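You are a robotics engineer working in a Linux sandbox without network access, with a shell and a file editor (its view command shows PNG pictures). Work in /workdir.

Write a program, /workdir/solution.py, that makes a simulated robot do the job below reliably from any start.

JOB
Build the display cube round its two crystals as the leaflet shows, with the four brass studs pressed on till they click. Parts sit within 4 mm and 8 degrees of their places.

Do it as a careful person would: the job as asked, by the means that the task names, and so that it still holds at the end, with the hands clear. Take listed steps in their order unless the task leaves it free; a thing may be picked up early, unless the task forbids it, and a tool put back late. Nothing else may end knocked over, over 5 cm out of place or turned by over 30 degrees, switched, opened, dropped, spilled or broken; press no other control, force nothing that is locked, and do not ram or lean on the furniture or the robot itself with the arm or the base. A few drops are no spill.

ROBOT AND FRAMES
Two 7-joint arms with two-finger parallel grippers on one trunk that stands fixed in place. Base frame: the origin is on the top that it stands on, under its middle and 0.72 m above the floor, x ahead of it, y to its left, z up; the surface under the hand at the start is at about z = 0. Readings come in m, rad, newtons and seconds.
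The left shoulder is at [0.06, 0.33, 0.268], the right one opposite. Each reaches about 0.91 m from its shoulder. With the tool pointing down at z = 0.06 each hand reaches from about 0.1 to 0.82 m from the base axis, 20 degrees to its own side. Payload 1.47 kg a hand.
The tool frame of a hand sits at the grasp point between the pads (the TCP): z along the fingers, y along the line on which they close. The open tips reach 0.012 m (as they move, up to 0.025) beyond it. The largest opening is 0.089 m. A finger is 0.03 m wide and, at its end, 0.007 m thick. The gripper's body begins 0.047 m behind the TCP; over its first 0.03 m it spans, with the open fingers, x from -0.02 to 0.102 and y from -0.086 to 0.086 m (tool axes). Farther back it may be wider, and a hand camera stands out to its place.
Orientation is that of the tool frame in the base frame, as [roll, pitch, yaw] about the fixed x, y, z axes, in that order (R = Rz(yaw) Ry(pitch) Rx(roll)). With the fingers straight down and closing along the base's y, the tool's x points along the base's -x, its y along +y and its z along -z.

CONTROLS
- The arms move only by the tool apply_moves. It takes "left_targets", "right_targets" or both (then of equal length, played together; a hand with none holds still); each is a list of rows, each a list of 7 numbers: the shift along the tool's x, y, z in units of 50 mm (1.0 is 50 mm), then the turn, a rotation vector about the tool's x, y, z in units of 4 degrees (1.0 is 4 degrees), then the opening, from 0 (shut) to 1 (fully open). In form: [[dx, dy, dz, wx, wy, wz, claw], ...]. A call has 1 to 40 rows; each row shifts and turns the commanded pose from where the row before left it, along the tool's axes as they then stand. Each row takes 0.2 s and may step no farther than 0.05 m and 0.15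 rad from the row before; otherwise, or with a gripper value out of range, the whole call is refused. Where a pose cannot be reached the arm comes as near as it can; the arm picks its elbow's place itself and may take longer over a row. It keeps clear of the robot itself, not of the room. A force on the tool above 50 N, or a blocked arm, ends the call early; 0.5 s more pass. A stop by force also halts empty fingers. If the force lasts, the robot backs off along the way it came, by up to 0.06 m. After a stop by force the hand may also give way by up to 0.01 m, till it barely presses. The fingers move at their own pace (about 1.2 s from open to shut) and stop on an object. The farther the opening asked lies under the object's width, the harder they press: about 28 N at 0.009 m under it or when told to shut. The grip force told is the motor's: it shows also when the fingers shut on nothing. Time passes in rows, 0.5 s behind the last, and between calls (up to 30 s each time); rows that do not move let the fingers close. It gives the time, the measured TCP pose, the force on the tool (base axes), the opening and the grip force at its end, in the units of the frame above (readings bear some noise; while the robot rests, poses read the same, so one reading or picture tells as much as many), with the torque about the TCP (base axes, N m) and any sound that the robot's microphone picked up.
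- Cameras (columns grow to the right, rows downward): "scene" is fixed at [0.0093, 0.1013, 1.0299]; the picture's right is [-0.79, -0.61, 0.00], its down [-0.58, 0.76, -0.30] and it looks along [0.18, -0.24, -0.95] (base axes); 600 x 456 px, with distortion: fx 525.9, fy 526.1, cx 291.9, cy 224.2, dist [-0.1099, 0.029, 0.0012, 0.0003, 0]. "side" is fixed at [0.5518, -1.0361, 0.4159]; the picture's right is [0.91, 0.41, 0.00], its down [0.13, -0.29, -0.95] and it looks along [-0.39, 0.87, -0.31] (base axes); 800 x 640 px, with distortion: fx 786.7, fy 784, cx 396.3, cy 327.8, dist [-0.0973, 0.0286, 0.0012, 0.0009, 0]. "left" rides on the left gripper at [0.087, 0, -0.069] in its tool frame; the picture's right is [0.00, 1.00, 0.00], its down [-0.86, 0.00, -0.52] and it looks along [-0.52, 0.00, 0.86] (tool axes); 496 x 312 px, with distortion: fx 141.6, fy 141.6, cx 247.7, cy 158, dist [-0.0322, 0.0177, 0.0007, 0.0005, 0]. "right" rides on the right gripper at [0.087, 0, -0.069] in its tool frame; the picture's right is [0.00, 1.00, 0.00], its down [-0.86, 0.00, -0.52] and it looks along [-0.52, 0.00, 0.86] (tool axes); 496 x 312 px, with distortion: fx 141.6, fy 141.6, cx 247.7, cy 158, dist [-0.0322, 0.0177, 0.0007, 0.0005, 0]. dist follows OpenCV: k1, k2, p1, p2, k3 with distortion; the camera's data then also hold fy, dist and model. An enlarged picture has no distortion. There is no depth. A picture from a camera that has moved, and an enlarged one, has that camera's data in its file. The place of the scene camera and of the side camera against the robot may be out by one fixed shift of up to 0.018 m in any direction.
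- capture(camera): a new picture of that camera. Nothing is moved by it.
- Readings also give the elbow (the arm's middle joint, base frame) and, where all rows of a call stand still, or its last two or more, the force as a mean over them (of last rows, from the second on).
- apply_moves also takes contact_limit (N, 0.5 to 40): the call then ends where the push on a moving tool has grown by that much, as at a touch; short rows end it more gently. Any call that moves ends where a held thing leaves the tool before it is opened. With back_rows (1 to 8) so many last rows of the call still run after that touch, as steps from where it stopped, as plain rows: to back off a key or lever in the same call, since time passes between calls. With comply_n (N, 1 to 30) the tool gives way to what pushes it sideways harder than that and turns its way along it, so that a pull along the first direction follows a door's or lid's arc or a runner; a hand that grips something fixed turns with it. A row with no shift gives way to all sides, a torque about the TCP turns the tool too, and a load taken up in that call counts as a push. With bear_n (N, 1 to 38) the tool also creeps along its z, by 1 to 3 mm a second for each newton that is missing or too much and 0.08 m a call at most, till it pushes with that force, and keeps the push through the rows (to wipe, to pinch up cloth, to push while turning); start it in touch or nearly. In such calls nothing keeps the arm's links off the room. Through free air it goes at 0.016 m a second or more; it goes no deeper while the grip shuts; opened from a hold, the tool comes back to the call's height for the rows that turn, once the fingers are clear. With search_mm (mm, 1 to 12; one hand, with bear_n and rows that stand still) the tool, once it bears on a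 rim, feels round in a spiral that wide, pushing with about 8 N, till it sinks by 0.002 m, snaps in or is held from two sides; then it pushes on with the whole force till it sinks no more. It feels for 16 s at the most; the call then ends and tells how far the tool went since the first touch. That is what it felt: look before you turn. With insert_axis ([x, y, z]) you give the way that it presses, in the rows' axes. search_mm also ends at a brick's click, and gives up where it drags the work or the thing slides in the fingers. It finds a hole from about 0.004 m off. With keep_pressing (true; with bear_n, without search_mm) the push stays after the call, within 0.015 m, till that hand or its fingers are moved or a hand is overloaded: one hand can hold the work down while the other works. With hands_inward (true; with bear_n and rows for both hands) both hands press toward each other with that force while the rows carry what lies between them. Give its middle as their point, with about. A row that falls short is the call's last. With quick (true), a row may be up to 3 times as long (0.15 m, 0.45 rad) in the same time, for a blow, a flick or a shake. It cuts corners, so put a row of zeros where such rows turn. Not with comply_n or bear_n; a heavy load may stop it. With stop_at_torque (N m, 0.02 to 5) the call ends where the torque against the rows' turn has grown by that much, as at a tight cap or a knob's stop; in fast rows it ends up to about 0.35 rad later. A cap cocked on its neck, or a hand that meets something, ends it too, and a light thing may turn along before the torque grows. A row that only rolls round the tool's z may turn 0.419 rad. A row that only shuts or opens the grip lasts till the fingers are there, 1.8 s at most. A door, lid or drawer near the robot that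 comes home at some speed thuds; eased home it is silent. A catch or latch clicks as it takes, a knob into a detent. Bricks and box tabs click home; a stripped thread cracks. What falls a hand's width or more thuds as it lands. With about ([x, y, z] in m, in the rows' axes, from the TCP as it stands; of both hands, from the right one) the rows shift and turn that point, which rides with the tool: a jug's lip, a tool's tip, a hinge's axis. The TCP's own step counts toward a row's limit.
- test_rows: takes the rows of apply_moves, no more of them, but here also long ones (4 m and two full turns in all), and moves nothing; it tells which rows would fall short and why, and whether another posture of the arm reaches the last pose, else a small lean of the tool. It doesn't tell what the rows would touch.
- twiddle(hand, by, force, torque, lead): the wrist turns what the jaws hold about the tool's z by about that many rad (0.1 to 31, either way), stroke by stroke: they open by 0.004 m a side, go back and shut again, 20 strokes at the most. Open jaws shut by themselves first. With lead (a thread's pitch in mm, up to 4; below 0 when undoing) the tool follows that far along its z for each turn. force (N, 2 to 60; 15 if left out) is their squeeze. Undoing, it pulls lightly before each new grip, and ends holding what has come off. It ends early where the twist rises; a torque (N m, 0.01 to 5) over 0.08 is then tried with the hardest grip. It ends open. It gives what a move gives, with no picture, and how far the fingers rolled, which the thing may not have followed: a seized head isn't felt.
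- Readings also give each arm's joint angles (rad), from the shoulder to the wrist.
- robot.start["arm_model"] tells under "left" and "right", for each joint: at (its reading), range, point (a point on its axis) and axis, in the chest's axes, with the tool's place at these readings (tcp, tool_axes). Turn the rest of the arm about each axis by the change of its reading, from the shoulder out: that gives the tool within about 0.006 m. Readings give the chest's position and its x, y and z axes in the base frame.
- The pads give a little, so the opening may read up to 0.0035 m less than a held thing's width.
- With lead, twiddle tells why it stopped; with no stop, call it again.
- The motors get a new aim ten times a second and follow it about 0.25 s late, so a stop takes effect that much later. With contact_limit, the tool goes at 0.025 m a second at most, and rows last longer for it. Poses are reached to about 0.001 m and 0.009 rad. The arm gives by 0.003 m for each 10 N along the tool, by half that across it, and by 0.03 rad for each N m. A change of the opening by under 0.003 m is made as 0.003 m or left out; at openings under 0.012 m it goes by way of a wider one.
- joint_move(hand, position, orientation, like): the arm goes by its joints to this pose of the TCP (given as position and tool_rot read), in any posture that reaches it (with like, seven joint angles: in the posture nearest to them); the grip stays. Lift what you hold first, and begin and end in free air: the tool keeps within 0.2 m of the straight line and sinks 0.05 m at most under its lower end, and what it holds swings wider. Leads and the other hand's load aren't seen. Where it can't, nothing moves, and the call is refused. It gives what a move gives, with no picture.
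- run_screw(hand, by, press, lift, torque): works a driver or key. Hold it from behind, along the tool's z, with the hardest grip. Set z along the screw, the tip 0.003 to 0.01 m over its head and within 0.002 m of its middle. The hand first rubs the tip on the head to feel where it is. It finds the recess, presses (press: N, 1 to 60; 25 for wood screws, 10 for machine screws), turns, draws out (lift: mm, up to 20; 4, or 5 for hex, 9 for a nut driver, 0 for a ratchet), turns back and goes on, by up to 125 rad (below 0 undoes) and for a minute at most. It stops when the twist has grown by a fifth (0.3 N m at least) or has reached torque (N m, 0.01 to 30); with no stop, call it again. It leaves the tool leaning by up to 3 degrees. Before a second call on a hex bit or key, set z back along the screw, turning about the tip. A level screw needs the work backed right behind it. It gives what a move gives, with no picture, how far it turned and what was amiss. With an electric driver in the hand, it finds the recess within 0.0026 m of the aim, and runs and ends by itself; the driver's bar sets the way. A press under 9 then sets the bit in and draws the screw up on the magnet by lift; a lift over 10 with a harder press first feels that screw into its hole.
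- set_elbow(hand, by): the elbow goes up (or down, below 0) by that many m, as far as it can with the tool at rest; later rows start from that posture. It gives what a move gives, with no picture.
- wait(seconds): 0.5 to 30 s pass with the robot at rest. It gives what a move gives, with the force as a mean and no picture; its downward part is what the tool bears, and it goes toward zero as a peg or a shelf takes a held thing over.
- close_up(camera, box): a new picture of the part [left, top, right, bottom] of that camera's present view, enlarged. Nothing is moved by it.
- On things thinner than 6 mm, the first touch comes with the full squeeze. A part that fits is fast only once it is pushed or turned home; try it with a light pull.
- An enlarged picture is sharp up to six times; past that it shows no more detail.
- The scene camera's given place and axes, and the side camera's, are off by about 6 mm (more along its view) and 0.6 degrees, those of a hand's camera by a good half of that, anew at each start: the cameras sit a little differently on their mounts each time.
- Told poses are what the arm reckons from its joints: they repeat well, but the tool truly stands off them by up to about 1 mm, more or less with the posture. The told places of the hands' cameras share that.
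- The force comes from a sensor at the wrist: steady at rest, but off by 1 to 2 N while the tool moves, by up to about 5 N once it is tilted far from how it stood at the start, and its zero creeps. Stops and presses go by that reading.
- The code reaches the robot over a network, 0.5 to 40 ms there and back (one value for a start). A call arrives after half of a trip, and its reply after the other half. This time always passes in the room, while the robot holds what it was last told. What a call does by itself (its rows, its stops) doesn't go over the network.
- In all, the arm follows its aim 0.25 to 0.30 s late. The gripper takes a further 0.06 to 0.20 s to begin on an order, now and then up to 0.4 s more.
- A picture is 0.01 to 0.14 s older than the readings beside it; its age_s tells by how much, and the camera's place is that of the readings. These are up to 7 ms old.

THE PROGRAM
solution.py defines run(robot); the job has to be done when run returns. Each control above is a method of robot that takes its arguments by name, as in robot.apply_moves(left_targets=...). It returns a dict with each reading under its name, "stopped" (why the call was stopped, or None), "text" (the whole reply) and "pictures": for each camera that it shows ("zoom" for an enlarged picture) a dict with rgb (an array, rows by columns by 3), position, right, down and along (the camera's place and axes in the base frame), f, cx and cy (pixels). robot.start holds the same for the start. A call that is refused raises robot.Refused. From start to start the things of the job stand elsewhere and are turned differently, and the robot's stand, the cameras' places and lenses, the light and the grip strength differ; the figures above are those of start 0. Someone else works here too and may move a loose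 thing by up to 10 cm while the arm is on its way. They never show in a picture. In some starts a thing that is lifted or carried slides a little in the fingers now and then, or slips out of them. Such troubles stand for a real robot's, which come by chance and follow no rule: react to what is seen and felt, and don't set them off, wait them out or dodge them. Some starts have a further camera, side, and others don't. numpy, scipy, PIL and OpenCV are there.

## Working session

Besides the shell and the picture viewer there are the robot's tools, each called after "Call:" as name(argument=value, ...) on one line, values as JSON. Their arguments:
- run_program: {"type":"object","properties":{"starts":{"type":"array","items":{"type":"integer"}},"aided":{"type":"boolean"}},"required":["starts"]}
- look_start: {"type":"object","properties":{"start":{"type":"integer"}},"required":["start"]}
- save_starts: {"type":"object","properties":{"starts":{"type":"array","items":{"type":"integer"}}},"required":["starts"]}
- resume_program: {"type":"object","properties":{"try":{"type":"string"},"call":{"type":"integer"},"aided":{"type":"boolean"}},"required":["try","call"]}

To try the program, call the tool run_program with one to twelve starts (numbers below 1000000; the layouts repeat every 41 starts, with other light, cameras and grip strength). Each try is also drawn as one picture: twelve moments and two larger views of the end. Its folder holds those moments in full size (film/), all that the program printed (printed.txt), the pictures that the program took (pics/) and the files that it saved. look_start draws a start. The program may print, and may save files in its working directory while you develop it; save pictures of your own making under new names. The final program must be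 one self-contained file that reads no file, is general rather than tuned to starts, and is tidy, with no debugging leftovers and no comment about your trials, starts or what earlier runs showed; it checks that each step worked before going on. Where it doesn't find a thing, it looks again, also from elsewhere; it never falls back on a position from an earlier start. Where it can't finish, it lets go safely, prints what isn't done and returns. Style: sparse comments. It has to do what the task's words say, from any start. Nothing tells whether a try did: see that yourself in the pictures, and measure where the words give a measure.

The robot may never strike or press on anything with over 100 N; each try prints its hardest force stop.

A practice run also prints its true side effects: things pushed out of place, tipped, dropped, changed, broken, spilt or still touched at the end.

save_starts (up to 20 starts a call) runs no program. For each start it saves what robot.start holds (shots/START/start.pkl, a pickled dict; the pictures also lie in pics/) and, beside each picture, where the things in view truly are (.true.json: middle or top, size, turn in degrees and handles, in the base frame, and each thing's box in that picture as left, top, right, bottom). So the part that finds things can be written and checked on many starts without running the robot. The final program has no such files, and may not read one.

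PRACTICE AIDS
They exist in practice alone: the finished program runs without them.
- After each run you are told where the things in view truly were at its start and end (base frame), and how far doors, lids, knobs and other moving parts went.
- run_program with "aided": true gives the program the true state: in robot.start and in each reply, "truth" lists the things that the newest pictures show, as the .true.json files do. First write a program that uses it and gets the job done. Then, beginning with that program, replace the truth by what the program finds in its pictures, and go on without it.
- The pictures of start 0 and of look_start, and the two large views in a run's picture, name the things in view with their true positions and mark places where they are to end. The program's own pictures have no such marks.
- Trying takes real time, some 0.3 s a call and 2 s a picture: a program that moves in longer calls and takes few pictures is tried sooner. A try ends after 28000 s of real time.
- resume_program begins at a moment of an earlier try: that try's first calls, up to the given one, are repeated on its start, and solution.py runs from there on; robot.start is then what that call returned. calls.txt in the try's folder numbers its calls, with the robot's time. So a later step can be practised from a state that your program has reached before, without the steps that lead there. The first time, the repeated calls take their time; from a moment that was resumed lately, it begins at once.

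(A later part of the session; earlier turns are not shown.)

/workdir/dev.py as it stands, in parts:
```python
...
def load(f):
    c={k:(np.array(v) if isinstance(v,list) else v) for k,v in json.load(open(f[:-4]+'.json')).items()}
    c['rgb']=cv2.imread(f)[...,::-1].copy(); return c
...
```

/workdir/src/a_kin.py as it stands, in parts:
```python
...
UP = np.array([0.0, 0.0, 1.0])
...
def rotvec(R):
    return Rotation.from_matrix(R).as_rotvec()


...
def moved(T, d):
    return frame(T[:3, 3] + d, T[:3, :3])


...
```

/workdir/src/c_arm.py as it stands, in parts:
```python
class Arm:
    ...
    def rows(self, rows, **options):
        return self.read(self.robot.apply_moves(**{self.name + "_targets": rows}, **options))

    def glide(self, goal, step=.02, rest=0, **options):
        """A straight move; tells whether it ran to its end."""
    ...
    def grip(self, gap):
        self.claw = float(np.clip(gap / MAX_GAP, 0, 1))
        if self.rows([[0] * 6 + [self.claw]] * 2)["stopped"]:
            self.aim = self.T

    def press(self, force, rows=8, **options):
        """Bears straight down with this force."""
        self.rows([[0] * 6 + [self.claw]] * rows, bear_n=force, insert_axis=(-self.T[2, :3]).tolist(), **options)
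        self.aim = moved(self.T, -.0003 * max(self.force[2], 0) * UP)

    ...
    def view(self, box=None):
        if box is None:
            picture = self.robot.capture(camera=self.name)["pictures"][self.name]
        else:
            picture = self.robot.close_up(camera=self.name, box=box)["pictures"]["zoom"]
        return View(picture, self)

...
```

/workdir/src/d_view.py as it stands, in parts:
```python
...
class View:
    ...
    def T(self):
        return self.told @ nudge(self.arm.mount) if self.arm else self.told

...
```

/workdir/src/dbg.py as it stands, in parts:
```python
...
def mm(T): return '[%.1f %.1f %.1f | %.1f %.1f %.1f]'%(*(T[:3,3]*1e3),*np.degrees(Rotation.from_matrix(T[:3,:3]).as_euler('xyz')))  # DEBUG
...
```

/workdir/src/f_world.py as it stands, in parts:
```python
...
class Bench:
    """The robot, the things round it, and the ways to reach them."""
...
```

```bash
cd /workdir && cat src/e_parts.py src/f_world.py src/h_move.py src/hh_find.py
```

```text
# ---------------------------------------------------------------- the kit

FLOOR, RIM = .018, .04  # heights of the plinth's top and of its channels
RING_X, RING_Y = .031, -.008
SIDE_X, BACK_Y, TAB_Y = .0782, .0555, .032
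GLASS, PANE_HEIGHT, MIRROR_HEIGHT = .005, .1, .112
CLIP_BODY, CLIP_TOP = .016, .03
RACK_FLOOR = .01
LEAFLET = frame((0, -.0965, 0), rot([.94, 0, 0]))  # its face: x across, y up the page


def plinth_shape():
    slab = brick(.199, .135, 0, FLOOR)
    channels = [brick(.012, .0976, FLOOR, RIM, x=x) for x in (-SIDE_X, SIDE_X)]
    channels.append(brick(.1366, .012, FLOOR, RIM, y=BACK_Y))
    edges = slab.edges("any", lowest=1)[:4] + [e for c in channels for e in loop(c.rings[1], "bright")]
    for x in (-RING_X, RING_X):
        edges += loop(circle(.0172, .0251, x, RING_Y), "bright") + loop(circle(.0135, .0251, x, RING_Y), "bright", -1)
    return Shape(channels + [slab], edges, .0031)


def tall_shape(d=(.01285,.009,.0144,.0306,.0122,.0514,.001,.0697)):
    body = turned(*np.reshape(d,(-1,2)))
    return Shape([body, turned((.0125, 0), (.0125, .009))], body.edges("purple", lowest=1), .002)


def squat_shape(d=(.012,.0093,.0188,.0212,.0187,.0315,.009,.0426)):
    body = turned(*np.reshape(d,(-1,2)))
    return Shape([body, turned((.0125, 0), (.0125, .009))], body.edges("warm", lowest=1), .002)


def stud_shape(d=(.00615,.0021,.008,.011,.0055,.0157)):
    body = turned((d[0], 0), (d[2], d[1]), (d[2], d[3]), (d[4], d[5]))
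    return Shape([body], body.edges("warm") + loop(body.rings[-1], "any"), .0012)


def clip_shape(d=(.0132,.02,.016,.0025,.026,.0008,.03)):
    body, pin = brick(d[0], d[1], 0, d[2]), turned((d[3], d[2]), (d[3], d[4]), (d[5], d[6]))
    return Shape([body, pin], body.edges("any", lowest=1) + loop(body.rings[1], "any") + pin.edges("any",lowest=3)
                 + loop(circle(d[5], d[6], n=8), "any"), .001)


def side_shape(d=(.005,.09,.1,.032,.012,.1076,.1088)):
    GLASS,W,H,TAB_Y,tw,t1,t2=d
    tabs = [Solid(oblong(GLASS, tw, H, y=y), oblong(GLASS, tw, t1, y=y), oblong(.003, tw-.002, t2, y=y)) for y in (-TAB_Y, TAB_Y)]
    pane = brick(GLASS, W, .024, H)
    edges = [e for t in tabs for e in t.edges("teal", lowest=1)] + loop(pane.rings[1], "teal") + pane.edges("teal", lowest=2)
    return Shape(tabs, edges, .002, [pane])


def mirror_shape(d=(.005,.13,.112)):
    pane = brick(d[0], d[1], .024, d[2])
    return Shape([pane], loop(pane.rings[1], "teal") + pane.edges("teal", lowest=2), .0025)


def top_shape(d=(.188,.104,.078,.032,.0061,.01,.025,.008,.027)):
    pane, knob = brick(d[0], d[1], 0, GLASS), turned((.008, GLASS), (d[5], .01), (d[5], d[6]), (d[7], d[8]))
    edges = pane.edges("teal") + loop(knob.rings[-1], "any")
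    edges += [e for x in (-d[2], d[2]) for y in (-d[3], d[3]) for e in loop(circle(d[4], GLASS, x, y), "bright", -1)]
    return Shape([knob], edges, .004, [pane])


def rack_shape():
    board = brick(.19, .26, 0, RACK_FLOOR)
    return Shape([board], board.edges("warm"), .006)


def leaflet_shape():
    wedge = Solid(oblong(.42, .193, 0), oblong(.42, .004, .265, y=.0945))
    return Shape([wedge], wedge.edges("any", creases=True), .01)


class Kind:
    """body: boxes as size x, size y, from z, to z, rounding; depth: how far the part sinks into its place."""

    def __init__(self, name, shape, body, count=1, depth=0.0, grips=(), spare_grips=()):
        self.name, self.shape, self.body, self.count = name, shape, body, count
        self.depth, self.grips, self.spare_grips = depth, grips, spare_grips
        self.height = max(b[3] for b in body)
        self.radius = max(np.hypot(b[0] / 2 - b[4], b[1] / 2 - b[4]) + b[4] for b in body)
        self.round = body[0][4] > 0
        self.upright_pane = self.height > .1 > self.radius
        self.lift = max(self.height + .015, .06)
        self.tilts = (0, .25, -.25, .5) if self.upright_pane else (0, .2, -.2)

    def balls(self):
        grids = [np.meshgrid(*[np.linspace(a, b, int((b - a) / .02) + 2)
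                               for a, b in ((-x / 2 + r / 2, x / 2 - r / 2), (-y / 2 + r / 2, y / 2 - r / 2),
                                            (z0 + .004, z1))], [.0085]) for x, y, z0, z1, r in self.body]
        return np.vstack([np.stack(g, -1).reshape(-1, 4) for g in grids])


# The hand's yaw on the part (None for any), the part's width there, heights of the finger tips and the grip's middle.
Grip = namedtuple("Grip", "yaw width tips hold")
ACROSS, ALONG = np.pi / 2, 0.0

PLINTH = Kind("plinth", plinth_shape(), [(.2, .136, 0, .025, 0)])
RACK = Kind("rack", rack_shape(), [(.19, .26, 0, .028, 0)])
SHEET = Kind("leaflet", leaflet_shape(), [(.42, .193, 0, .265, 0)])
TALL = Kind("tall crystal", tall_shape(), [(.029, .029, 0, .07, .0145)], 1, .007, [Grip(None, .0285, .016, .033)])
SQUAT = Kind("squat crystal", squat_shape(), [(.038, .038, 0, .043, .019)], 1, .007, [Grip(None, .0375, .013, .028)])
MIRROR = Kind("mirror", mirror_shape(), [(GLASS, .13, 0, MIRROR_HEIGHT, 0)], 1, .022, [Grip(ACROSS, GLASS, .076, .096)])
SIDE = Kind("side pane", side_shape(), [(GLASS, .09, 0, .109, 0)], 2, .022, [Grip(ACROSS, GLASS, .066, .086)])
CLIP = Kind("clip", clip_shape(), [(.0132, .02, 0, CLIP_BODY, 0), (.005, .005, 0, CLIP_TOP, .0025)], 4, .009,
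            [Grip(ACROSS, .0132, .003, .01), Grip(ALONG, .02, .003, .01)], [Grip(None, .005, .018, .024)])
TOP = Kind("top pane", top_shape(), [(.188, .104, 0, GLASS, 0), (.02, .02, 0, .027, .01)], 1, .014,
           [Grip(ACROSS, .022, .008, .018)], [Grip(None, .022, .008, .018)])
STUD = Kind("stud", stud_shape(), [(.016, .016, 0, .016, .008)], 4, .009, [Grip(None, .016, .0025, .009)])


class Part:
    def __init__(self, kind, pose):
        self.kind, self.pose = kind, pose
        self.placed = False

    @property
    def at(self):
        return self.pose[:3, 3]

    def corners(self):
        return put(self.pose, self.kind.shape.corners)

    def blocks(self):
        T = self.pose
        if self.kind is SHEET:
            return [block(T @ LEAFLET, (0, .16, -.073), (.43, .35, .16))]
        blocks = [block(T, (0, 0, (z0 + z1) / 2), (x, y, z1 - z0), r) for x, y, z0, z1, r in self.kind.body]
        if self.kind is PLINTH:
            blocks += [block(T, (x, 0, RIM / 2), (.012, .097, RIM)) for x in (-SIDE_X, SIDE_X)]
            blocks += [block(T, (0, BACK_Y, RIM / 2), (.136, .012, RIM))]
        return blocks


def grasp(grip, yaw, tilt):
    """The tool's pose in the part's frame; a tilted hand takes a low part nearer to the fingers' lower corner."""
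    R = down(yaw, tilt)
    aside = .009 * min(abs(tilt) / .5, 1) if grip.hold - grip.tips < .012 else 0.0
    back = (grip.hold - grip.tips - (.015 - aside) * np.sin(abs(tilt))) / np.cos(tilt)
    return frame(grip.hold * UP - R @ vec(-np.sign(tilt) * aside, 0, tip_of(grip.width) - back), R)


# ---------------------------------------------------------------- the work place

# tool: the tool in the part's frame; away: the straight way out from there; posture: the arm at that way's far end.
Way = namedtuple("Way", "cost arm grip yaw tilt tool away opening posture")


class Bench:
    """The robot, the things round it, and the ways to reach them."""

    def __init__(self, robot):
        self.robot = robot
        self.arms = left, right = [Arm(robot, name) for name in HANDS]
        left.other, right.other = right, left
        left.stand = right.stand = self.stand = stand_blocks([arm.kin.shoulder for arm in self.arms])
        self.parts, self.builders = [], []
        self.rng = np.random.default_rng(0)

    def every(self, kind):
        return [p for p in self.parts if p.kind is kind]

    def the(self, kind):
        return next(iter(self.every(kind)), None)

    def walls(self):
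        """Bounds the work place, which lies before the leaflet: what is behind and beside it is kept clear of."""
        blocks = [block(frame(), (-1.35, 0, 0), (2, 6, 4))]
        if self.the(SHEET) is None:
            return blocks + [block(frame(), (1.6, 0, 0), (2, 6, 4)), block(frame(), (0, 1.47, 0), (6, 2, 4))]
        T = self.the(SHEET).pose
        left = min(-.6, put(inv(T), self.arms[0].kin.shoulder)[0] - .14)
        return blocks + [block(T, (0, 1.1, 0), (6, 2, 4)), block(T, (left - 1, 0, 0), (2, 6, 4)),
                         block(T, (1.66, 0, 0), (2, 3, .32)), block(T, (1.55, 0, 0), (2, .26, .62))]

    def obstacles(self, without=None, above=0.0):
        blocks = [b for p in self.parts if p is not without for b in p.blocks()] + self.walls()
        return [b for b in blocks if inv(b[0])[2, 3] + np.abs(b[0][:3, 2]) @ b[1] > above]

    def resting(self, arm):
        """A folded posture, turned as far out of the other arm's way as the room allows."""
        q = np.tile(vec(0, -.5, 0, 1.9, 0, 1.74, 0), (9, 1))
        q[:, 0] = np.linspace(-1.2, .4, 9)
        space = Space(arm, self.obstacles(), MAX_GAP, alone=True)
        return q[np.argmax(np.minimum(space.room(q), .012))]

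    def way(self, arm, part, pose, grip, yaws, tilt, tight=False):
        """The best way for this hand to come in on the part standing at pose, or None."""
        opening = grip.width + (.009 if tight else .016)
        space = Space(arm, self.obstacles(part, pose[2, 3] + grip.tips - .001), opening,
                      margin=.0015 if tight else .004, other=self.resting(arm.other))
        tools = np.array([grasp(grip, yaw, tilt) for yaw in yaws])
        free = np.flatnonzero(space.hand_room(pose @ tools) > 0)
        if not len(free) or norm(pose[:2, 3] - arm.kin.shoulder[:2]) > .9:
            return None
        for i, q, cost in space.postures(pose @ tools[free], arm.q)[:10]:
            goal = pose @ tools[free[i]]
            slanted = [-goal[:3, 2]] if abs(tilt) > .25 and not (part.placed or part.kind.upright_pane) else []
            for direction in [UP] + slanted:
                away = part.kind.lift * direction
                outside = space.slide(q, moved(goal, away))
                if outside is not None:
                    return Way(cost, arm, grip, yaws[free[i]], tilt, tools[free[i]], away, opening, outside)
        return None

    @staticmethod
    def yaws(yaw, tight=False):
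        return np.linspace(0, 2 * np.pi, 24 if tight else 12, False) if yaw is None else [yaw, yaw + np.pi]

    def carry_plan(self, part, target, arms, tight=False, relay=False):
        """The best way to pick the part such that the same grip can also set it down at target."""
        kind, best, price = part.kind, None, np.inf
        for tilt in (0, .3, -.3, .55, .8, 1) if relay else kind.tilts:
            for arm in arms:
                for rank, grip in enumerate([*kind.grips, *(kind.spare_grips if relay else ())]):
                    extra = 2 * abs(tilt) + .5 * rank
                    pick = extra + .4 < price and self.way(arm, part, part.pose, grip, self.yaws(grip.yaw, tight),
                                                           tilt, tight)
                    if not pick or pick.cost + extra + .2 > price:
                        continue
                    place = self.way(arm, part, target, grip, self.yaws(None if relay else grip.yaw), tilt, tight)
                    if place and pick.cost + place.cost + extra < price:
                        best, price = pick, pick.cost + place.cost + extra
        return best

    def free_spots(self, part):
        """Open places on the table, the roomiest near the plinth first."""
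        x, y = np.meshgrid(np.arange(-.42, .48, .02), np.arange(-.5, -.14, .02))
        spots = put(self.the(SHEET).pose, np.c_[x.ravel(), y.ravel(), np.full(x.size, .004)])
        room = np.min([distance(b, spots) for b in self.obstacles(part) + self.stand], 0) - part.kind.radius
        folded = np.min([norm(spots[:, :2] - at) for at in ([0, 0], *[a.kin.shoulder[:2] for a in self.arms])], 0)
        worth = np.minimum(room, .06) + .3 * np.minimum(folded, .22) - .05 * norm(spots - self.the(PLINTH).at)
        chosen = []
        for k in np.argsort(-worth):
            if room[k] > .02 and all(norm(spots[k] - c) > .05 for c in chosen):
                chosen.append(spots[k])
        return [flat(*c[:2]) for c in chosen[:6]]

    def relay_plan(self, part, target, tight):
        """For a part that no one grip can bring to its place: a way to pick it, and a spot to take it from anew."""
        home = part.pose
        for spot in self.free_spots(part):
            part.pose = spot
            onward = self.carry_plan(part, target, self.builders)
            part.pose = home
            pick = onward and self.carry_plan(part, spot, self.arms, tight, relay=True)
            if pick:
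                return pick, spot
        return None, None

    def plan(self, part, target):
        """A way to pick the part, and the spot where it must first be set down, if any."""
        for tight in (False, True):
            pick, spot = self.carry_plan(part, target, self.builders, tight), None
            if not pick and not part.kind.upright_pane:
                pick, spot = self.relay_plan(part, target, tight)
            if pick:
                return pick, spot
        raise Trouble(f"no hand can take the {part.kind.name}")


# ---------------------------------------------------------------- moving about

def round_about(points, margin):
    return np.vstack([points + d for d in margin * np.vstack([np.eye(3)[:2], -np.eye(3)[:2]])])


class Mover(Bench):
    def travel(self, arm, posture):
        """Takes the arm, with what it holds, to this posture by a clear route."""
        for _ in range(4):
            load = None
            if arm.load:
                load = arm.load.part.kind.balls()
                load[:, :3] = put(arm.load.pose, load[:, :3])
            things = self.obstacles(arm.load and arm.load.part)
            path = Space(arm, things, load=load, margin=.012).route(arm.q, posture, self.rng)
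            path = path or Space(arm, things, load=load, margin=.006).route(arm.q, posture, self.rng)
            if path is None:
                break
            if arm.swing(path):
                return
            if arm.load and not arm.holding():
                raise Trouble(f"the {arm.load.part.kind.name} slipped out")
        raise Trouble(f"the {arm.name} arm finds no way")

    def make_room(self, arm):
        rest = self.resting(arm.other)
        if np.abs(arm.other.q - rest).max() > .2:
            if Space(arm.other, []).room(rest)[0] < .01:
                self.travel(arm, self.resting(arm))
            self.travel(arm.other, rest)

    def calibrate(self, arm):
        """Finds how the hand's camera sits on its mount, by looking at the plinth from several sides."""
        plinth = self.the(PLINTH)
        self.make_room(arm)
        arm.grip(MAX_GAP)
        space = Space(arm, self.obstacles(), margin=.012)
        stations = []
        for k in range(6):
            tilt, back = ((0, vec(.05, 0, .085)), (.6, vec(0, 0, .15)))[k % 2]
            turns = [down(k * np.pi / 3 + d, tilt) for d in (0, .3, -.3)]
            goals = [frame(plinth.at + (RIM + rise) * UP - R @ back, R) for rise in (0, .04) for R in turns]
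            found = space.postures(goals, stations[-1] if stations else arm.q)
            stations += [min(found, key=lambda f: f[2] + .1 * f[0])[1]] if found else []
        if len(stations) < 4:
            return
        sights, known = [], plinth.pose
        for posture in sorted(stations, key=lambda q: q[6]):
            self.travel(arm, posture)
            view = arm.zoom(round_about(plinth.corners(), .005))
            _, pose = sweep(PLINTH.shape, view, plinth.pose, .021, .003, np.radians([-4, 0, 4]))
            pose, quality = fit(PLINTH.shape, [view], pose, (.01, .01, .006, .01, .01, .05),
                                (.006, .004, .003, .002, .001))
            snap("cal", view, (PLINTH.shape, pose))  # DEBUG
            log("cal", arm.name, mm(pose), round(quality, 2))  # DEBUG
            if quality < .7:
                raise Lost(plinth)
            sights.append((view, match(PLINTH.shape, view, pose, .001)))
            plinth.pose = flat(*pose[:2, 3], yaw_of(pose))
        spread = vec(.004, .004, .004, .008, .008, .008, .01, .01, .001, .002, .002, .05)

        def errors(x):
            pose, mount = plinth.pose @ nudge(x[6:] * spread[6:]), nudge(x[:6] * spread[:6])
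            return np.concatenate([.3 * x] + [.3 * misfit(v, pose, m, v.told @ mount) for v, m in sights])

        best = least_squares(errors, np.zeros(12), loss="soft_l1", f_scale=.5)
        log("mount", best.x * spread * 1e3, np.median(np.abs(best.fun)) / .3, np.percentile(np.abs(best.fun), 90) / .3)  # DEBUG
        if np.percentile(np.abs(best.fun), 85) > .3 * 1.6:
            raise Lost(plinth)
        arm.mount = best.x[:6] * spread[:6]
        seen = plinth.pose @ nudge(best.x[6:] * spread[6:])
        shift = seen[:3, 3] - known[:3, 3]
        if not self.builders or norm(shift) > .005:
            shift[:2] = 0
        arm.bias = arm.bias + shift
        arm.T, arm.aim = moved(arm.T, -shift), moved(arm.aim, -shift)
        plinth.pose = flat(*(seen[:3, 3] - shift)[:2], yaw_of(seen))
        log("bias", arm.bias * 1e3, mm(plinth.pose))  # DEBUG
        self.builders.append(arm)


class Finder(Mover):
    def survey(self):
        NAMES={'cube plinth':PLINTH,'tall crystal':TALL,'squat crystal':SQUAT,'mirror pane':MIRROR,'side pane':SIDE,'chrome clip':CLIP,'top pane':TOP,'brass stud':STUD,'display cube leaflet':SHEET,'pane holder':RACK}
        P=self.parts; th=self.robot.start['truth']
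        th=[t for v in th.values() for t in v] if isinstance(th,dict) else th
        for t in th:
            k=NAMES.get(t['name'])
            if k is None or any(p.kind is k and norm(p.at[:2]-t['centre'][:2])<.005 for p in P): continue
            P.append(Part(k,flat(*t['centre'][:2],np.radians(t['yaw'])+(np.pi/2 if k is MIRROR else 0),t['foot_top_z'][0])))
        if not self.the(RACK):
            m=self.the(MIRROR); d=m.pose[:3,0]*np.sign(m.pose[:3,0]@(m.at-self.the(SIDE).at)); c=m.at-.1*d
            P.append(Part(RACK,flat(c[0],c[1],yaw_of(m.pose)+np.pi/2)))
        log(len(P),'parts')
        close_up=self.robot.close_up; robot=self.robot
        class Spy:
            Refused=robot.Refused; start=robot.start; last_truth=[]
            def __getattr__(s,n): return getattr(robot,n)
            def close_up(s,**k):
                r=close_up(**k); TRUTH[0]=r.get('truth',[]); return r
        self.robot=Spy()
        for a in self.arms: a.robot=self.robot
        if not self.the(SHEET): P.append(Part(SHEET,flat(.58,(self.the(RACK).at[1]+self.the(TOP).at[1])/2,-np.pi/2)))
        self.NAMES=NAMES

    def find_again(self,part):
        th=self.robot.capture(camera='scene')['truth']+[t for a in self.arms for t in self.robot.capture(camera=a.name)['truth']]
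        c=[t for t in th if self.NAMES.get(t['name']) is part.kind and not any(p is not part and p.kind is part.kind and norm(p.at[:2]-t['centre'][:2])<.01 for p in self.parts)]
        log('again',mm(part.pose),c[0]['centre'],c[0]['yaw'],c[0]['tilt'])
        t=c[0]
        if t['tilt']>10: raise Trouble('tipped')
        part.pose=flat(*t['centre'][:2],np.radians(t['yaw'])+(np.pi/2 if part.kind is MIRROR else 0),t['foot_top_z'][0])
```

```bash
cd /workdir && cat src/i_job.py; cat lg.sh; cat dev.py; ls; ls runs 2>/dev/null | tail -20
```

```text
# ---------------------------------------------------------------- the job

class Load:
    def __init__(self, part, way, pose):
        self.part, self.way, self.pose = part, way, pose
        self.across = 1 if way.grip.yaw == ALONG else 0  # the part's axis along which the fingers close


class Place:
    """Where one part belongs: on the part of another place, or midway between several."""

    def __init__(self, kind, bases, offset):
        self.kind, self.bases, self.offset, self.part = kind, bases, offset, None

    def pose(self):
        poses = [base.part.pose @ self.offset for base in self.bases]
        at = np.array([T[:3, 3] for T in poses])
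        if len(poses) == 1:
            return flat(*at[0, :2], yaw_of(poses[0]), at[0, 2])
        along = at[2:].mean(0) - at[:2].mean(0)
        return flat(*at.mean(0)[:2], np.arctan2(along[1], along[0]), at[:, 2].mean())


class Job(Finder):
    def __init__(self, robot):
        super().__init__(robot)
        self.ground = ground = Place(PLINTH, [], None)
        sides = [Place(SIDE, [ground], flat(x, 0, 0, FLOOR)) for x in (-SIDE_X, SIDE_X)]
        clips = [Place(CLIP, [side], flat(0, y, 0, PANE_HEIGHT)) for side in sides for y in (-TAB_Y, TAB_Y)]
        self.places = [Place(TALL, [ground], flat(-RING_X, RING_Y, 0, FLOOR)),
                       Place(SQUAT, [ground], flat(RING_X, RING_Y, 0, FLOOR)),
                       Place(MIRROR, [ground], flat(0, BACK_Y, np.pi / 2, FLOOR)), *sides, *clips,
                       Place(TOP, clips, flat(0, 0, 0, CLIP_BODY)),
                       *[Place(STUD, [clip], flat(0, 0, 0, CLIP_BODY + GLASS)) for clip in clips]]

    def screens(self, arm, without=None):
        found = [(s, p.pose) for p in self.parts if p.placed and p is not without for s in p.kind.shape.solids]
        if arm.load and arm.load.part is not without:
            found += [(s, arm.T @ arm.load.pose) for s in arm.load.part.kind.shape.solids]
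        return found

    def sight(self, arm, part, reach, turns=(0.0,)):
        """Measures a loose part from where the hand is."""
        kind = part.kind
        view = arm.zoom(round_about(part.corners(), reach))
        score, pose = sweep(kind.shape, view, part.pose, reach, .001, turns)
        lean = .02 if kind.upright_pane else 1e-4
        pose, quality = fit(kind.shape, [view], pose, (.003, .003, 1e-5, 1e-4, lean, 1e-4 if kind.round else .06))
        snap("sight " + kind.name, view, (kind.shape, pose))  # DEBUG
        log("  sight", kind.name, mm(pose), "was", mm(part.pose), round(score, 2), round(quality, 2), terr(kind, pose))  # DEBUG
        if quality < .45:
            raise Lost(part)
        part.pose = pose

    def check_load(self, arm):
        """Looks whether the part has slid in the fingers, and if so how far."""
        load = arm.load
        view = arm.view(load.box)
        kind, side, pose = load.part.kind, load.across, arm.T @ load.pose
        give = vec(.002, .002, .002, .003, .003, .003)
        give[side], give[3 + side] = .0005, .04
        still = fit(kind.shape, [view], pose, np.full(6, .0002), (.0007,))[1]
        seen, quality = fit(kind.shape, [view], pose, give)
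        snap("load " + kind.name, view, (kind.shape, pose))  # DEBUG
        log("  load", round(still, 2), mm(inv(pose) @ seen), round(quality, 2), arm.gap, terr(kind, pose))  # DEBUG

    def pick(self, part, target):
        """Takes the part up; gives the arm, and the spot where the part must first be set down, if any."""
        kind = part.kind
        for _ in range(5):
            way, spot = self.plan(part, target)
            arm = way.arm
            log("pick", kind.name, arm.name, way.tilt, way.grip.width, round(way.opening - way.grip.width, 3), "relay" if spot is not None else "", max(a.reply["time"] for a in self.arms))  # DEBUG
            self.make_room(arm)
            arm.grip(way.opening)
            self.travel(arm, way.posture)
            planned = part.pose
            turns = [0] if kind.round else np.radians(np.arange(-90, 90, 7.5) if kind is CLIP else [-4, -2, 0, 2, 4])
            self.sight(arm, part, .012, turns)
            if norm(planned[:3, 3] - part.at) < .004 and norm(turn_between(planned, part.pose)) < .08:
                break
        goal = part.pose @ way.tool
        arm.glide(moved(goal, way.away))
        if not arm.glide(goal, contact_limit=6):
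            log("  blocked", arm.reply["stopped"], arm.force, mm(inv(goal) @ arm.T))  # DEBUG
            arm.glide(moved(goal, way.away))
            raise Lost(part)
        arm.grip(0)
        if kind.round:
            part.pose = part.pose @ flat(0, 0, way.yaw - ACROSS)
        arm.load = Load(part, way, inv(arm.T) @ part.pose)
        log("  gap", arm.gap, arm.force, mm(inv(goal) @ arm.T))  # DEBUG
        if not arm.holding():
            arm.load = None
            arm.grip(way.opening)
            arm.glide(moved(goal, way.away))
            raise Lost(part)
        self.centre_load(arm)
        arm.glide(moved(goal, way.away), step=.012)
        log("  lifted", arm.gap, arm.force, arm.reply["stopped"])  # DEBUG
        self.confirm_hold(arm)
        return arm, spot

    def centre_load(self, arm):
        """The fingers square the part up and centre it; the picture tells where along them it lies."""
        load = arm.load
        kind, side = load.part.kind, load.across
        pose = load.pose.copy()
        pose[1, 3] = 0
        axis = pose[:3, side] * np.sign(pose[1, side])
        if load.way.grip.yaw is not None or kind.round:
            pose[:3, :3] = rot(np.cross(axis, [0, 1, 0])) @ pose[:3, :3]
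        load.box = arm.camera_at(arm.T).box_round(round_about(load.part.corners(), .008))
        view = arm.view(load.box)
        give = vec(.001, .001, 1e-5, 1e-4, 1e-4, 1e-4)
        give[side] = .0005
        seen, quality = fit(kind.shape, [view], arm.T @ pose, give)
        snap("grip " + kind.name, view, (kind.shape, seen))  # DEBUG
        log("  grip", mm(inv(arm.T @ pose) @ seen), round(quality, 2), terr(kind, seen))  # DEBUG
        load.pose = inv(arm.T) @ seen if quality > .45 else pose

    def confirm_hold(self, arm):
        if not arm.holding():
            part, arm.load = arm.load.part, None
            part.pose = flat(*arm.T[:2, 3])
            log("  DROPPED", mm(arm.T), arm.reply["text"].split("1.0]]")[-1])  # DEBUG
            raise Lost(part)

    def bring(self, arm, target, any_turn=False):
        """Carries the load to above its place; gives the part's turn there and the way out."""
        load = arm.load
        grip, part = load.way.grip, load.part
        yaws = self.yaws(None if any_turn else grip.yaw)
        way = (self.way(arm, part, target, grip, yaws, load.way.tilt)
               or self.way(arm, part, target, grip, yaws, load.way.tilt, tight=True))
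        if not way:
            raise Trouble(f"the {part.kind.name} can't be brought to its place")
        self.travel(arm, way.posture)
        self.confirm_hold(arm)
        return flat(0, 0, way.yaw - (ACROSS if part.kind.round else load.way.yaw)), way

    def let_go(self, arm, way):
        load = arm.load
        load.part.pose = arm.T @ load.pose
        arm.grip(way.opening)
        arm.load = None
        arm.glide(moved(arm.aim, way.away), step=.012)

    def set_down(self, arm, spot):
        turn, way = self.bring(arm, spot, any_turn=True)
        part = arm.load.part
        self.check_load(arm)
        goal = spot @ turn @ inv(arm.load.pose)
        arm.glide(moved(goal, .008 * UP))
        arm.glide(moved(goal, -.005 * UP), step=.002, contact_limit=3)
        log("  set down", mm(inv(spot @ turn) @ arm.T @ arm.load.pose), arm.force, arm.reply["stopped"])  # DEBUG
        self.let_go(arm, way)
        part.pose = flat(*part.at[:2], yaw_of(part.pose))

    def measure(self, arm, part, view, reach=0.0):
        """Measures the plinth, or a part that is already on it."""
        kind, screens, pose = part.kind, self.screens(arm, part), part.pose
        give = {PLINTH: (.001, .001, 1e-5, 1e-5, 1e-5, .005), SIDE: (.0005, .001, 1e-5, 1e-5, .015, .005),
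                CLIP: (.002, .002, 1e-5, 1e-5, 1e-5, .02), TOP: (.002, .002, .001, .005, .005, .01)
                }.get(kind, (.001, .001, .001, .01, .01, 1e-5 if kind.round else .01))
        pose, quality = fit(kind.shape, [view], pose, give, (.0015, .001, .0007), screens)
        if reach:
            _, start = sweep(kind.shape, view, part.pose, reach, .001, screens=screens)
            other, merit = fit(kind.shape, [view], start, give, (.0015, .001, .0007), screens)
            if merit > quality + .12:
                pose, quality = other, merit
        snap("measure " + kind.name, view, (kind.shape, pose))  # DEBUG
        log("  measure", kind.name, mm(inv(self.the(PLINTH).pose) @ pose), round(quality, 2), terr(kind, pose))  # DEBUG
        if quality < .4:
            return False
        change = pose @ inv(part.pose)
        for p in self.parts:
            if p is part or (p.placed and kind is PLINTH):
                p.pose = change @ p.pose
        return True

    def fit_in(self, arm, place):
        part, plinth = arm.load.part, self.the(PLINTH)
        kind = part.kind
        turn, way = self.bring(arm, place.pose())
        if not self.measure(arm, plinth, arm.zoom(plinth.corners()), .006):
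            raise Lost(plinth)

        def goal(height):
            return moved(place.pose() @ turn @ inv(arm.load.pose), height * UP)

        def short():
            log("  at", mm(inv(place.pose() @ turn) @ arm.T @ arm.load.pose), arm.force, arm.gap, arm.reply["text"].split("1.0]]")[-1].replace("\n", "|").replace("the commanded pose","")[:200])  # DEBUG
            return (arm.T @ arm.load.pose)[2, 3] - place.pose()[2, 3]

        for attempt in range(3):
            arm.glide(goal(kind.depth + .018), step=.012)
            self.check_load(arm)
            view = arm.zoom(round_about(np.vstack([base.part.corners() for base in place.bases]), .005))
            for base in place.bases:
                self.measure(arm, base.part, view, .003)
            arm.glide(goal(kind.depth + .004), step=.006)
            arm.glide(goal(-.003), step=.002, contact_limit=4)
            self.confirm_hold(arm)
            short()
            arm.press(8)
            if short() > (.006 if kind is STUD else .003):
                arm.press(10, search_mm=3)
            if kind is STUD and short() < .006:
                arm.press(20)
                short()
                arm.press(32)
            if short() < .002:
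                break
            arm.glide(moved(arm.aim, .015 * UP), step=.005)
        else:
            raise Trouble(f"the {kind.name} doesn't go in")
        arm.glide(moved(arm.T, .0003 * UP))
        short()  # DEBUG
        self.let_go(arm, way)
        part.pose = moved(part.pose, (place.pose()[2, 3] - part.at[2]) * UP)
        part.placed, place.part = True, part
        self.measure(arm, part, arm.zoom(round_about(part.corners(), .01)), .003)

    def install(self, place):
        arm = next((a for a in self.arms if a.load), None)
        while arm is None:
            loose = [p for p in self.every(place.kind) if not p.placed]
            arm, spot = self.pick(min(loose, key=lambda p: norm(p.at - place.pose()[:3, 3])), place.pose())
            if spot is not None:
                self.set_down(arm, spot)
                arm = None
        self.fit_in(arm, place)

    def build(self):
        self.survey()
        self.ground.part = self.the(PLINTH)
        waiting = list(self.arms)
        for _ in range(8):
            try:
                while waiting:
                    self.calibrate(waiting[0])
                    waiting.pop(0)
                for place in self.places:
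                    if place.part is None:
                        self.install(place)
                return
            except Lost as lost:
                log("LOST", lost)  # DEBUG
                self.find_again(lost.part)


def run(robot):
    try:
        Job(robot).build()
        print("done")
    except Trouble as trouble:
        print("not done:", trouble)
#!/bin/bash
sed -E 's/: the force on the tool changed.*//; s/stopped in row ([0-9]+) \((left|right) hand\)/stop\1/; s/-0\.0\b/0/g; s/\b0\.0\b/0/g; s/ +/ /g; s/\[ /[/g' /workdir/runs/$1/log.txt | cut -c1-${W:-170}
import pickle, numpy as np, json, cv2, glob
def start(s): return pickle.load(open(f'/workdir/shots/{s}/start.pkl','rb'))
def truth(s):
    th={}
    for f in glob.glob(f'/workdir/shots/{s}/pics/*.true.json'):
        for t in json.load(open(f))['things']:
            th[(t['name'],tuple(t['centre']))]=t
    return list(th.values())
def proj(c,P):
    d=np.asarray(P,float)-c['position']; z=d@c['along']; x=d@c['right']/z; y=d@c['down']/z
    if 'dist' in c:
        k=c['dist']; r2=x*x+y*y; g=1+k[0]*r2+k[1]*r2*r2
        x,y=x*g+2*k[2]*x*y+k[3]*(r2+2*x*x), y*g+k[2]*(r2+2*y*y)+2*k[3]*x*y
    return np.stack([np.where(z>0,c['f']*x+c['cx'],-99), c.get('fy',c['f'])*y+c['cy']],-1)
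def load(f):
    c={k:(np.array(v) if isinstance(v,list) else v) for k,v in json.load(open(f[:-4]+'.json')).items()}
    c['rgb']=cv2.imread(f)[...,::-1].copy(); return c
class FA:
    def __init__(s): s.mount=np.zeros(6); s.T=None; s.gap=None
def lv(f,arm=None,gap=None):
    import lib
    v=lib.View(load(f),arm)
    if gap is not None:
        v.gap=gap; v.tool=v.told@lib.inv(lib.frame((.087,0,-.069),lib.vec([0,1,0],[-.8563,0,-.5165],[-.5165,0,.8563]).T))
    return v
def draw(shape,v,pose,scale=1,screens=()):
    import lib
    im=cv2.resize(v.rgb[...,::-1],None,fx=scale,fy=scale,interpolation=cv2.INTER_CUBIC).copy()
    k,uv,n=shape.shown(v,pose,screens)
    for p in uv: cv2.circle(im,tuple(int(x) for x in ((p+.5)*scale-.5)*16),12,(0,0,255),-1,cv2.LINE_AA,4)
    return im
def sv(run,n,arms={}):
    import lib
    d=pickle.load(open(glob.glob(f'/workdir/runs/{run:03d}*/s{n:03d}.pkl' if isinstance(run,int) else f'/workdir/runs/{run}/s{n:03d}.pkl')[0],'rb'))
    v=lib.View.__new__(lib.View); v.__dict__.update(d); v.cache={}; v.arm=None
    if d['hand']:
        v.arm=arms.get(d['hand']) or FA()
        if d['hand'] not in arms: v.arm.mount=d['mount']
    return v
build.sh
carve.pkl
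dev.py
lg.sh
lib.py
meas.py
mos.py
off.py
pics
runs
shots
solution.py
src
start0
why.py
003_start10
004_start10
005_start0
006_start0
007_start0
008_start0
009_start0
010_start22
011_start13
011_start2
011_start22
011_start8
012_start13
012_start2
012_start22
012_start8
```

```bash
cd /workdir && ./lg.sh 012_start22 | tail -75; ls runs/012_start22 | head -20; tail -30 runs/012_start22/calls.txt | cut -c1-200
```

```text
 sight top pane [451.3 -328.9 0 | 0 0 168.4] was [452.0 -329.0 0 | 0 0 168.0] 0.56 0.53 TRUE[-0.7 -0.1 0.5] t0
 gap 0.022 [0. 0.1 0.7] [-0.2 -0.3 -0.2 | -0.2 0.1 -0.1]
 grip [-0.1 -0.3 0 | 0 0 0] 0.54 TRUE[-0.8 0.3 0.5] t0
 lifted 0.022 [-0.1 -0.3 -1.2] None
 measure plinth [1.8 1.0 0 | 0 0 -0.1] 0.72 TRUE[0. -2.1 0. ] t0
 load 0.59 [-0.2 -0.1 1.2 | 0.2 -0.1 0] 0.91 0.022 TRUE[-1.1 1.6 0.3] t0
 measure clip [-78.3 31.9 118.0 | 0.1 -0.2 0.7] 0.8 TRUE[-0. -0.6 0. ] t0
 measure clip [-78.4 -32.6 118.0 | 0 -0.1 0.6] 0.84 TRUE[-0.4 0. 0. ] t0
 measure clip [78.0 30.8 118.0 | 0.2 0 -179.4] 0.78 TRUE[0.7 1.2 -0. ] t0
 measure clip [77.7 -33.8 118.0 | 0.1 -0.1 -179.8] 0.74 TRUE[0.1 1. -0. ] t0
 at [-0.6 -0.3 -0.1 | -0.1 0.1 0] [0. -0.2 0.5] 0.022 |stop11
 at [-1.2 -0.3 -0.1 | -0.1 0.2 0.1] [0.1 -0.7 5.7] 0.022 
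 at [-1.2 -0.3 -0.1 | -0.1 0.2 0.1] [0.1 -0.7 5.7] 0.022 
 at [-0.6 -0.6 -0.1 | 0 0.2 0] [0.7 -1.3 3. ] 0.022 
 measure top pane [0.5 -0.6 134.9 | 0 0.1 179.5] 0.73 TRUE[0.4 1.5 -0.4] t0
pick stud left -0.2 0.016 0.016 427.2
 sight stud [149.3 -129.4 0 | 0 0 7.0] was [150.0 -131.0 0 | 0 0 7.0] 0.65 0.81 TRUE[0.5 -1.7 0. ] t0
 gap 0.0161 [0.2 0. 0.1] [-0.2 0.2 0.2 | 0 0.1 -0.1]
 grip [-1.2 0.3 0 | 0 0 0] 0.73 TRUE[1.6 0.6 0. ] t0
 lifted 0.0161 [0.3 0.2 -0.2] None
 measure plinth [-0.6 0.4 0 | 0 0 0.1] 0.81 TRUE[0.6 -2.5 0. ] t0
 load 0.29 [0 -0.3 1.6 | -0.7 -0.1 0] 0.72 0.0161 TRUE[1.6 0. -0.2] t0
 measure clip [-78.0 33.3 118.0 | 0.1 -0.2 -1.1] 0.59 TRUE[0.4 -2.4 0. ] t0
 at [0.5 -0.7 1.9 | 0 -0.1 0.1] [0.8 -0.8 1.1] 0.0161 |stop9
 at [0.4 -1.7 1.5 | -0.2 -0.1 0.1] [0.3 0. 8.1] 0.0161 
 at [0.4 -1.7 1.5 | -0.2 -0.1 0.1] [0.3 0. 8.1] 0.0161 
 at [0.3 -3.3 -1.4 | -0.9 -0.3 0.2] [-1.6 2.5 18.6] 0.0155 |heard: snap
 at [0.1 -4.8 -1.7 | -1.2 -0.4 0.2] [-4.2 6.5 33.2] 0.0155 
 at [0.3 -3.1 -0.7 | -0.6 -0.1 0.2] [0.4 -0.4 12.2] 0.0155 |heard: pop
 measure stud [-77.8 33.6 139.6 | -0.4 -0.1 -30.9] 0.97 TRUE[1.5 -2.4 1.4] t0
pick stud left 0 0.016 0.016 482.3
 sight stud [327.3 -145.8 0 | 0 0 81.0] was [329.0 -147.0 0 | 0 0 81.0] 0.71 0.79 TRUE[-0.9 -1.8 0. ] t0
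 gap 0.0155 [0.1 0.4 0.2] [0.4 -0.2 -0.2 | -0.1 -0.3 -0.1]
 grip [-0.8 -0.2 0 | 0 0 0] 0.72 TRUE[0.4 -2.1 -0. ] t0
 lifted 0.0155 [-0.1 0.3 -0.1] None
 measure plinth [-0.5 -0.1 0 | 0 0 0] 0.71 TRUE[1.1 -2.4 0. ] t0
 load 0.69 [-0.2 1.7 -1.9 | 1.6 0 0] 0.97 0.0155 TRUE[0.6 -1.8 -0.6] t0
 measure clip [-78.2 -32.3 118.0 | 0 -0.1 0.4] 0.52 TRUE[0.6 -2. 0. ] t0
 at [0.1 -0.3 1.4 | -0.1 0 -0.2] [0.2 0.3 0.9] 0.0155 |stop9
 at [0 -1.4 1.2 | -0.3 0 -0.2] [-0.9 1.9 7.5] 0.0155 
 at [0 -1.4 1.2 | -0.3 0 -0.2] [-0.9 1.9 7.5] 0.0155 
 at [0.3 -3.1 -1.3 | -0.5 0.1 -0.2] [-2.6 3.9 19.6] 0.0155 
 at [-0.3 -4.8 -1.2 | -0.5 0.3 -0.2] [-4.8 6.9 32.5] 0.0155 
 at [-0.5 -2.9 -1.0 | -0.7 -0.1 -0.2] [-1.5 2.3 14.4] 0.0155 
 measure stud [-77.7 -32.3 138.5 | -0.4 -0.3 -29.8] 0.93 TRUE[1. -2.7 2.5] t0
pick stud left 0 0.016 0.016 512.0
 sight stud [245.5 -214.3 0 | 0 0 -30.0] was [247.0 -216.0 0 | 0 0 -30.0] 0.69 0.8 TRUE[2.1 -0.7 0. ] t0
 gap 0.0155 [0.1 0.2 0.2] [0.3 -0.2 -0.3 | 0 0 0.1]
 grip [-1.1 -0.3 0 | 0 0 0] 0.77 TRUE[1.3 -1.4 -0. ] t0
 lifted 0.0155 [0.1 0.3 -0.3] None
 measure plinth [-0.7 -0.2 0 | 0 0 0.1] 0.55 TRUE[1.8 -2.2 0. ] t0
 load 0.55 [0.6 2.0 -1.0 | 1.4 0 0] 0.86 0.0155 TRUE[1.1 -1.5 -0.2] t0
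 measure clip [80.2 30.9 118.0 | 0.2 0 -179.7] 0.68 TRUE[-1.1 2. -0. ] t0
 at [0 -0.5 1.6 | 0.1 0.1 0] [-0.1 0.4 0.4] 0.0155 |stop8
 at [0.4 -2.1 1.4 | -0.3 0 0.1] [-1. 1.9 9.4] 0.0155 
 at [0.4 -2.1 1.4 | -0.3 0 0.1] [-1. 1.9 9.4] 0.0155 
 at [0.4 -3.2 -1.2 | -0.4 0 0] [-2.8 4.3 19.3] 0.0155 
 at [1.3 -3.4 -1.4 | -0.3 0.1 0] [-6.7 9.9 32.2] 0.0155 |heard: snap
 at [0.8 -2.4 -1.5 | -0.6 0 0] [-0.2 0.8 11.2] 0.0155 
 measure stud [78.9 30.8 138.6 | -0.4 0.2 0.3] 0.9 TRUE[1. -2.1 0.4] t0
pick stud left 0 0.016 0.016 540.0
 sight stud [420.7 -228.3 0 | 0 0 107.0] was [422.0 -229.0 0 | 0 0 107.0] 0.71 0.8 TRUE[-1. -1. 0.] t0
 gap 0.0161 [0.1 0.3 -0.3] [0.2 -0.3 0 | 0 0 -0.2]
 grip [-0.8 -0.4 0 | 0 0 0] 0.79 TRUE[0.3 -1.3 0. ] t0
 lifted 0.0161 [0.1 0.3 -0.6] None
 measure plinth [-0.1 -0.9 0 | 0 0 -0.1] 0.68 TRUE[1.8 -1.2 0. ] t0
 load 0.75 [0.3 3.0 -1.9 | 1.2 0 0] 0.95 0.0161 TRUE[0.7 -0.8 0.1] t0
 measure clip [78.4 -32.7 118.0 | 0.1 -0.1 -178.7] 0.65 TRUE[-0.9 1.4 0. ] t0
 at [0.2 -0.6 1.7 | -0.1 -0.1 0] [0.1 0.4 0.4] 0.0161 |stop9
 at [-0.1 -1.6 1.3 | -0.4 -0.1 0] [-0.5 1.3 7. ] 0.0161 
 at [-0.1 -1.6 1.3 | -0.4 -0.1 0] [-0.5 1.3 7. ] 0.0161 
 at [0.5 -3.3 -0.8 | -0.6 0 0] [-2.5 3.8 19.2] 0.0161 
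 at [0.7 -4.4 -0.9 | -0.4 -0.1 -0.1] [-4.8 7.4 32.7] 0.0161 
 at [-0.2 -3.1 -0.6 | -0.6 0 0] [-1. 2.4 13.8] 0.0161 
 measure stud [78.4 -31.7 139.0 | -0.3 0.1 1.3] 0.93 TRUE[0.9 -2.4 2. ] t0
calls.txt
film
film.png
log.txt
pics
printed.txt
s001.pkl
s001_cal.jpg
s002.pkl
s002_cal.jpg
s003.pkl
s003_cal.jpg
s004.pkl
s004_cal.jpg
s005.pkl
s005_cal.jpg
s006.pkl
s006_cal.jpg
s007.pkl
s007_cal.jpg
388 533.6 s apply_moves
389 535.7 s apply_moves
390 536.5 s apply_moves
391 538.2 s apply_moves
392 540.0 s apply_moves
393 540.0 s close_up
394 541.1 s apply_moves
395 542.8 s joint_move
396 544.2 s joint_move
397 544.3 s close_up
398 545.2 s apply_moves
399 548.2 s apply_moves
400 549.7 s apply_moves
401 549.8 s close_up
402 551.5 s apply_moves
403 552.9 s joint_move
404 554.4 s joint_move
405 554.5 s close_up
406 555.7 s apply_moves
407 555.7 s close_up
408 555.7 s close_up
409 556.9 s apply_moves
410 559.3 s apply_moves
411 561.5 s apply_moves
412 563.6 s apply_moves
413 565.8 s apply_moves
414 566.5 s apply_moves
415 568.8 s apply_moves
416 570.5 s apply_moves
417 570.5 s close_up
```

View /workdir/start0/pics/000_scene.png

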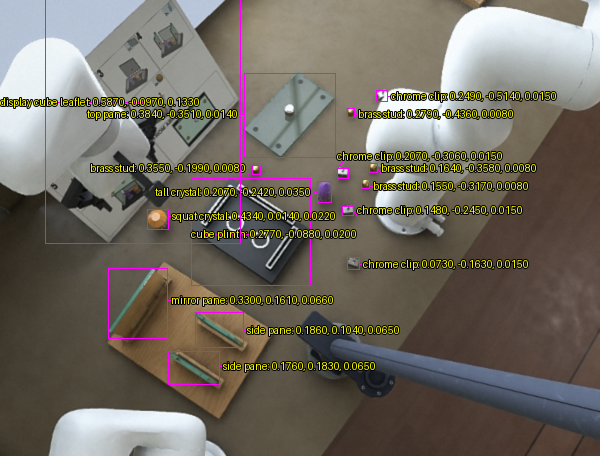

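```bash
cd /workdir && sed -n 318,350p runs/012_start22/calls.txt | tr '\n' ';'; echo; grep -n "pick stud" runs/012_start2/log.txt runs/012_start13/log.txt; cat src/thead.py
```

```text
318 442.1 s joint_move;319 444.6 s joint_move;320 446.2 s joint_move;321 447.2 s joint_move;322 447.2 s close_up;323 448.0 s apply_moves;324 451.0 s apply_moves;325 452.5 s apply_moves;326 452.6 s close_up;327 454.3 s apply_moves;328 456.6 s joint_move;329 458.5 s joint_move;330 459.8 s joint_move;331 461.1 s joint_move;332 463.4 s joint_move;333 464.8 s joint_move;334 466.2 s joint_move;335 466.2 s close_up;336 467.4 s apply_moves;337 467.4 s close_up;338 467.4 s close_up;339 468.6 s apply_moves;340 471.1 s apply_moves;341 473.2 s apply_moves;342 475.4 s apply_moves;343 477.5 s apply_moves;344 478.2 s apply_moves;345 480.4 s apply_moves;346 482.3 s apply_moves;347 482.4 s close_up;348 483.5 s apply_moves;349 485.8 s joint_move;350 486.6 s joint_move;
runs/012_start2/log.txt:170:pick stud left -0.2 0.016 0.016  371.3
runs/012_start2/log.txt:185:pick stud left -0.2 0.016 0.016  409.1
runs/012_start2/log.txt:200:pick stud left 0.2 0.016 0.016  445.0
runs/012_start2/log.txt:215:pick stud left -0.3 0.016 0.016 relay 478.1
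runs/012_start2/log.txt:222:pick stud left 0 0.016 0.016  499.5
runs/012_start13/log.txt:151:pick stud right 0 0.016 0.016  375.4
runs/012_start13/log.txt:166:pick stud left -0.2 0.016 0.016  415.7
runs/012_start13/log.txt:181:pick stud left -0.2 0.016 0.016  460.8
runs/012_start13/log.txt:196:pick stud left -0.2 0.016 0.016  499.4

def run(robot):
    np.set_printoptions(precision=4,suppress=True,linewidth=150)
    K={h:Kinematics(h,robot.start) for h in HANDS}; S=[robot.start]
    def pose(h): return frame(S[0][h+'_position'],Rotation.from_euler('xyz',S[0][h+'_tool_rot']).as_matrix())
    def Q(h): return vec(*S[0][h+'_joint angles'])
    def rep(h,T,q):
        P=pose(h); F=K[h].fk(Q(h))
        print(' t',S[0]['time'],'err',(P[:3,3]-T[:3,3])*1e3,rotvec(P[:3,:3]@T[:3,:3].T),'dq',Q(h)-q,'fk',(F[:3,3]-P[:3,3])*1e3,S[0]['stopped'],S[0][h+'_finger_gap'])
    def jm(h,T,seed):
        q,ok=K[h].ik(T,seed); print('jm',q[0],ok)
        try: S[0]=robot.joint_move(hand=h,position=list(T[:3,3]),orientation=list(Rotation.from_matrix(T[:3,:3]).as_euler('xyz')),like=list(q[0]))
        except robot.Refused as e: print('refused',e)
        rep(h,T,q[0])
    def go(h,T,claw=1):
        P=pose(h); w=rotvec(P[:3,:3].T@T[:3,:3]); d=T[:3,3]-P[:3,3]
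        n=int(max(norm(d)/.04,norm(w)/.13))+1; rows=[];Rc=P[:3,:3]; q=Q(h)
        for i in range(n):
            rows.append([*(Rc.T@d/n/.05),*(w/n/np.radians(4)),claw]); Rc=Rc@rot(w/n); q=K[h].ik(frame(P[:3,3]+d*(i+1)/n,Rc),q)[0][0]
        S[0]=robot.apply_moves(**{h+'_targets':rows}); print('go'); rep(h,T,q)

    def zoomh(h,P,half):
        T=pose(h); pos=put(T,[.087,0,-.069]); A=T[:3,:3]@vec([0,1,0],[-.856,0,-.517],[-.517,0,.856]).T
        x,y,z=(np.array(P)-pos)@A; u=141.6*x/z+247.7; v=141.6*y/z+158; w=half*141.6/z
        return robot.close_up(camera=h,box=[u-w,v-w*312/496,u+w,v+w*312/496])['pictures']['zoom']
```

```bash
cd /workdir && cat > src/t4.py <<'EOF'

def run(robot):
    import pickle
    s0=pickle.load(open('/workdir/shots/22/start.pkl','rb'))
    print([k for k in robot.start.keys() if 'left' not in k and 'right' not in k])
    st=dict(s0); st.update({k:v for k,v in robot.start.items() if k!='pictures'})
    class R:
        start=st; Refused=robot.Refused
        def __getattr__(s,n): return getattr(robot,n)
    b=Bench(R()); a=b.arms[0]
    def rep(n):
        print(n,'t',a.reply['time'],'T-T0',(a.T[:3,3]-T0[:3,3])*1e3,'aim',(a.aim[:3,3]-T0[:3,3])*1e3,'rot',np.degrees(rotvec(a.T[:3,:3]@T0[:3,:3].T)).round(1),'F',a.force,a.reply['left_ft_torque'],a.reply['text'].split("1.0]]")[-1].replace('\n','|')[:50])
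    T0=a.T.copy(); print(a.q, mm(T0)); a.aim=a.T; a.claw=0
    a.glide(moved(a.T,.0003*UP)); rep('unload')
    a.grip(.032); rep('open')
    a.glide(moved(T0,.03*UP)); a.grip(0); rep('shut')
    a.glide(moved(T0,.0*UP),step=.002,contact_limit=4); rep('touch')
    T0=a.T.copy()
    for f in (8,16,24):
        a.press(f); rep('press')
    a.glide(moved(T0,.003*UP)); rep('up')
    a.aim=moved(T0,.003*UP)
    for f in (8,16,24):
        a.press(f,comply_n=1.5); rep('press comply')
    a.glide(moved(T0,.003*UP)); rep('up')
    a.aim=moved(T0,.003*UP)
    for d in (-.003,-.006,-.009):
        a.rows([[*((a.aim[:3,:3].T@(moved(T0,d*UP)[:3,3]-a.aim[:3,3]))/.05),0,0,0,0]]+[[0]*7]*2); a.aim=moved(T0,d*UP); rep('plain')
    a.aim=a.T; a.glide(moved(T0,.04*UP)); rep('up')
    a.view()
EOF
cat src/a_kin.py src/dbg.py src/b_plan.py src/c_arm.py src/d_view.py src/e_parts.py src/f_world.py src/t4.py > solution.py
```

```text
(no output)
```

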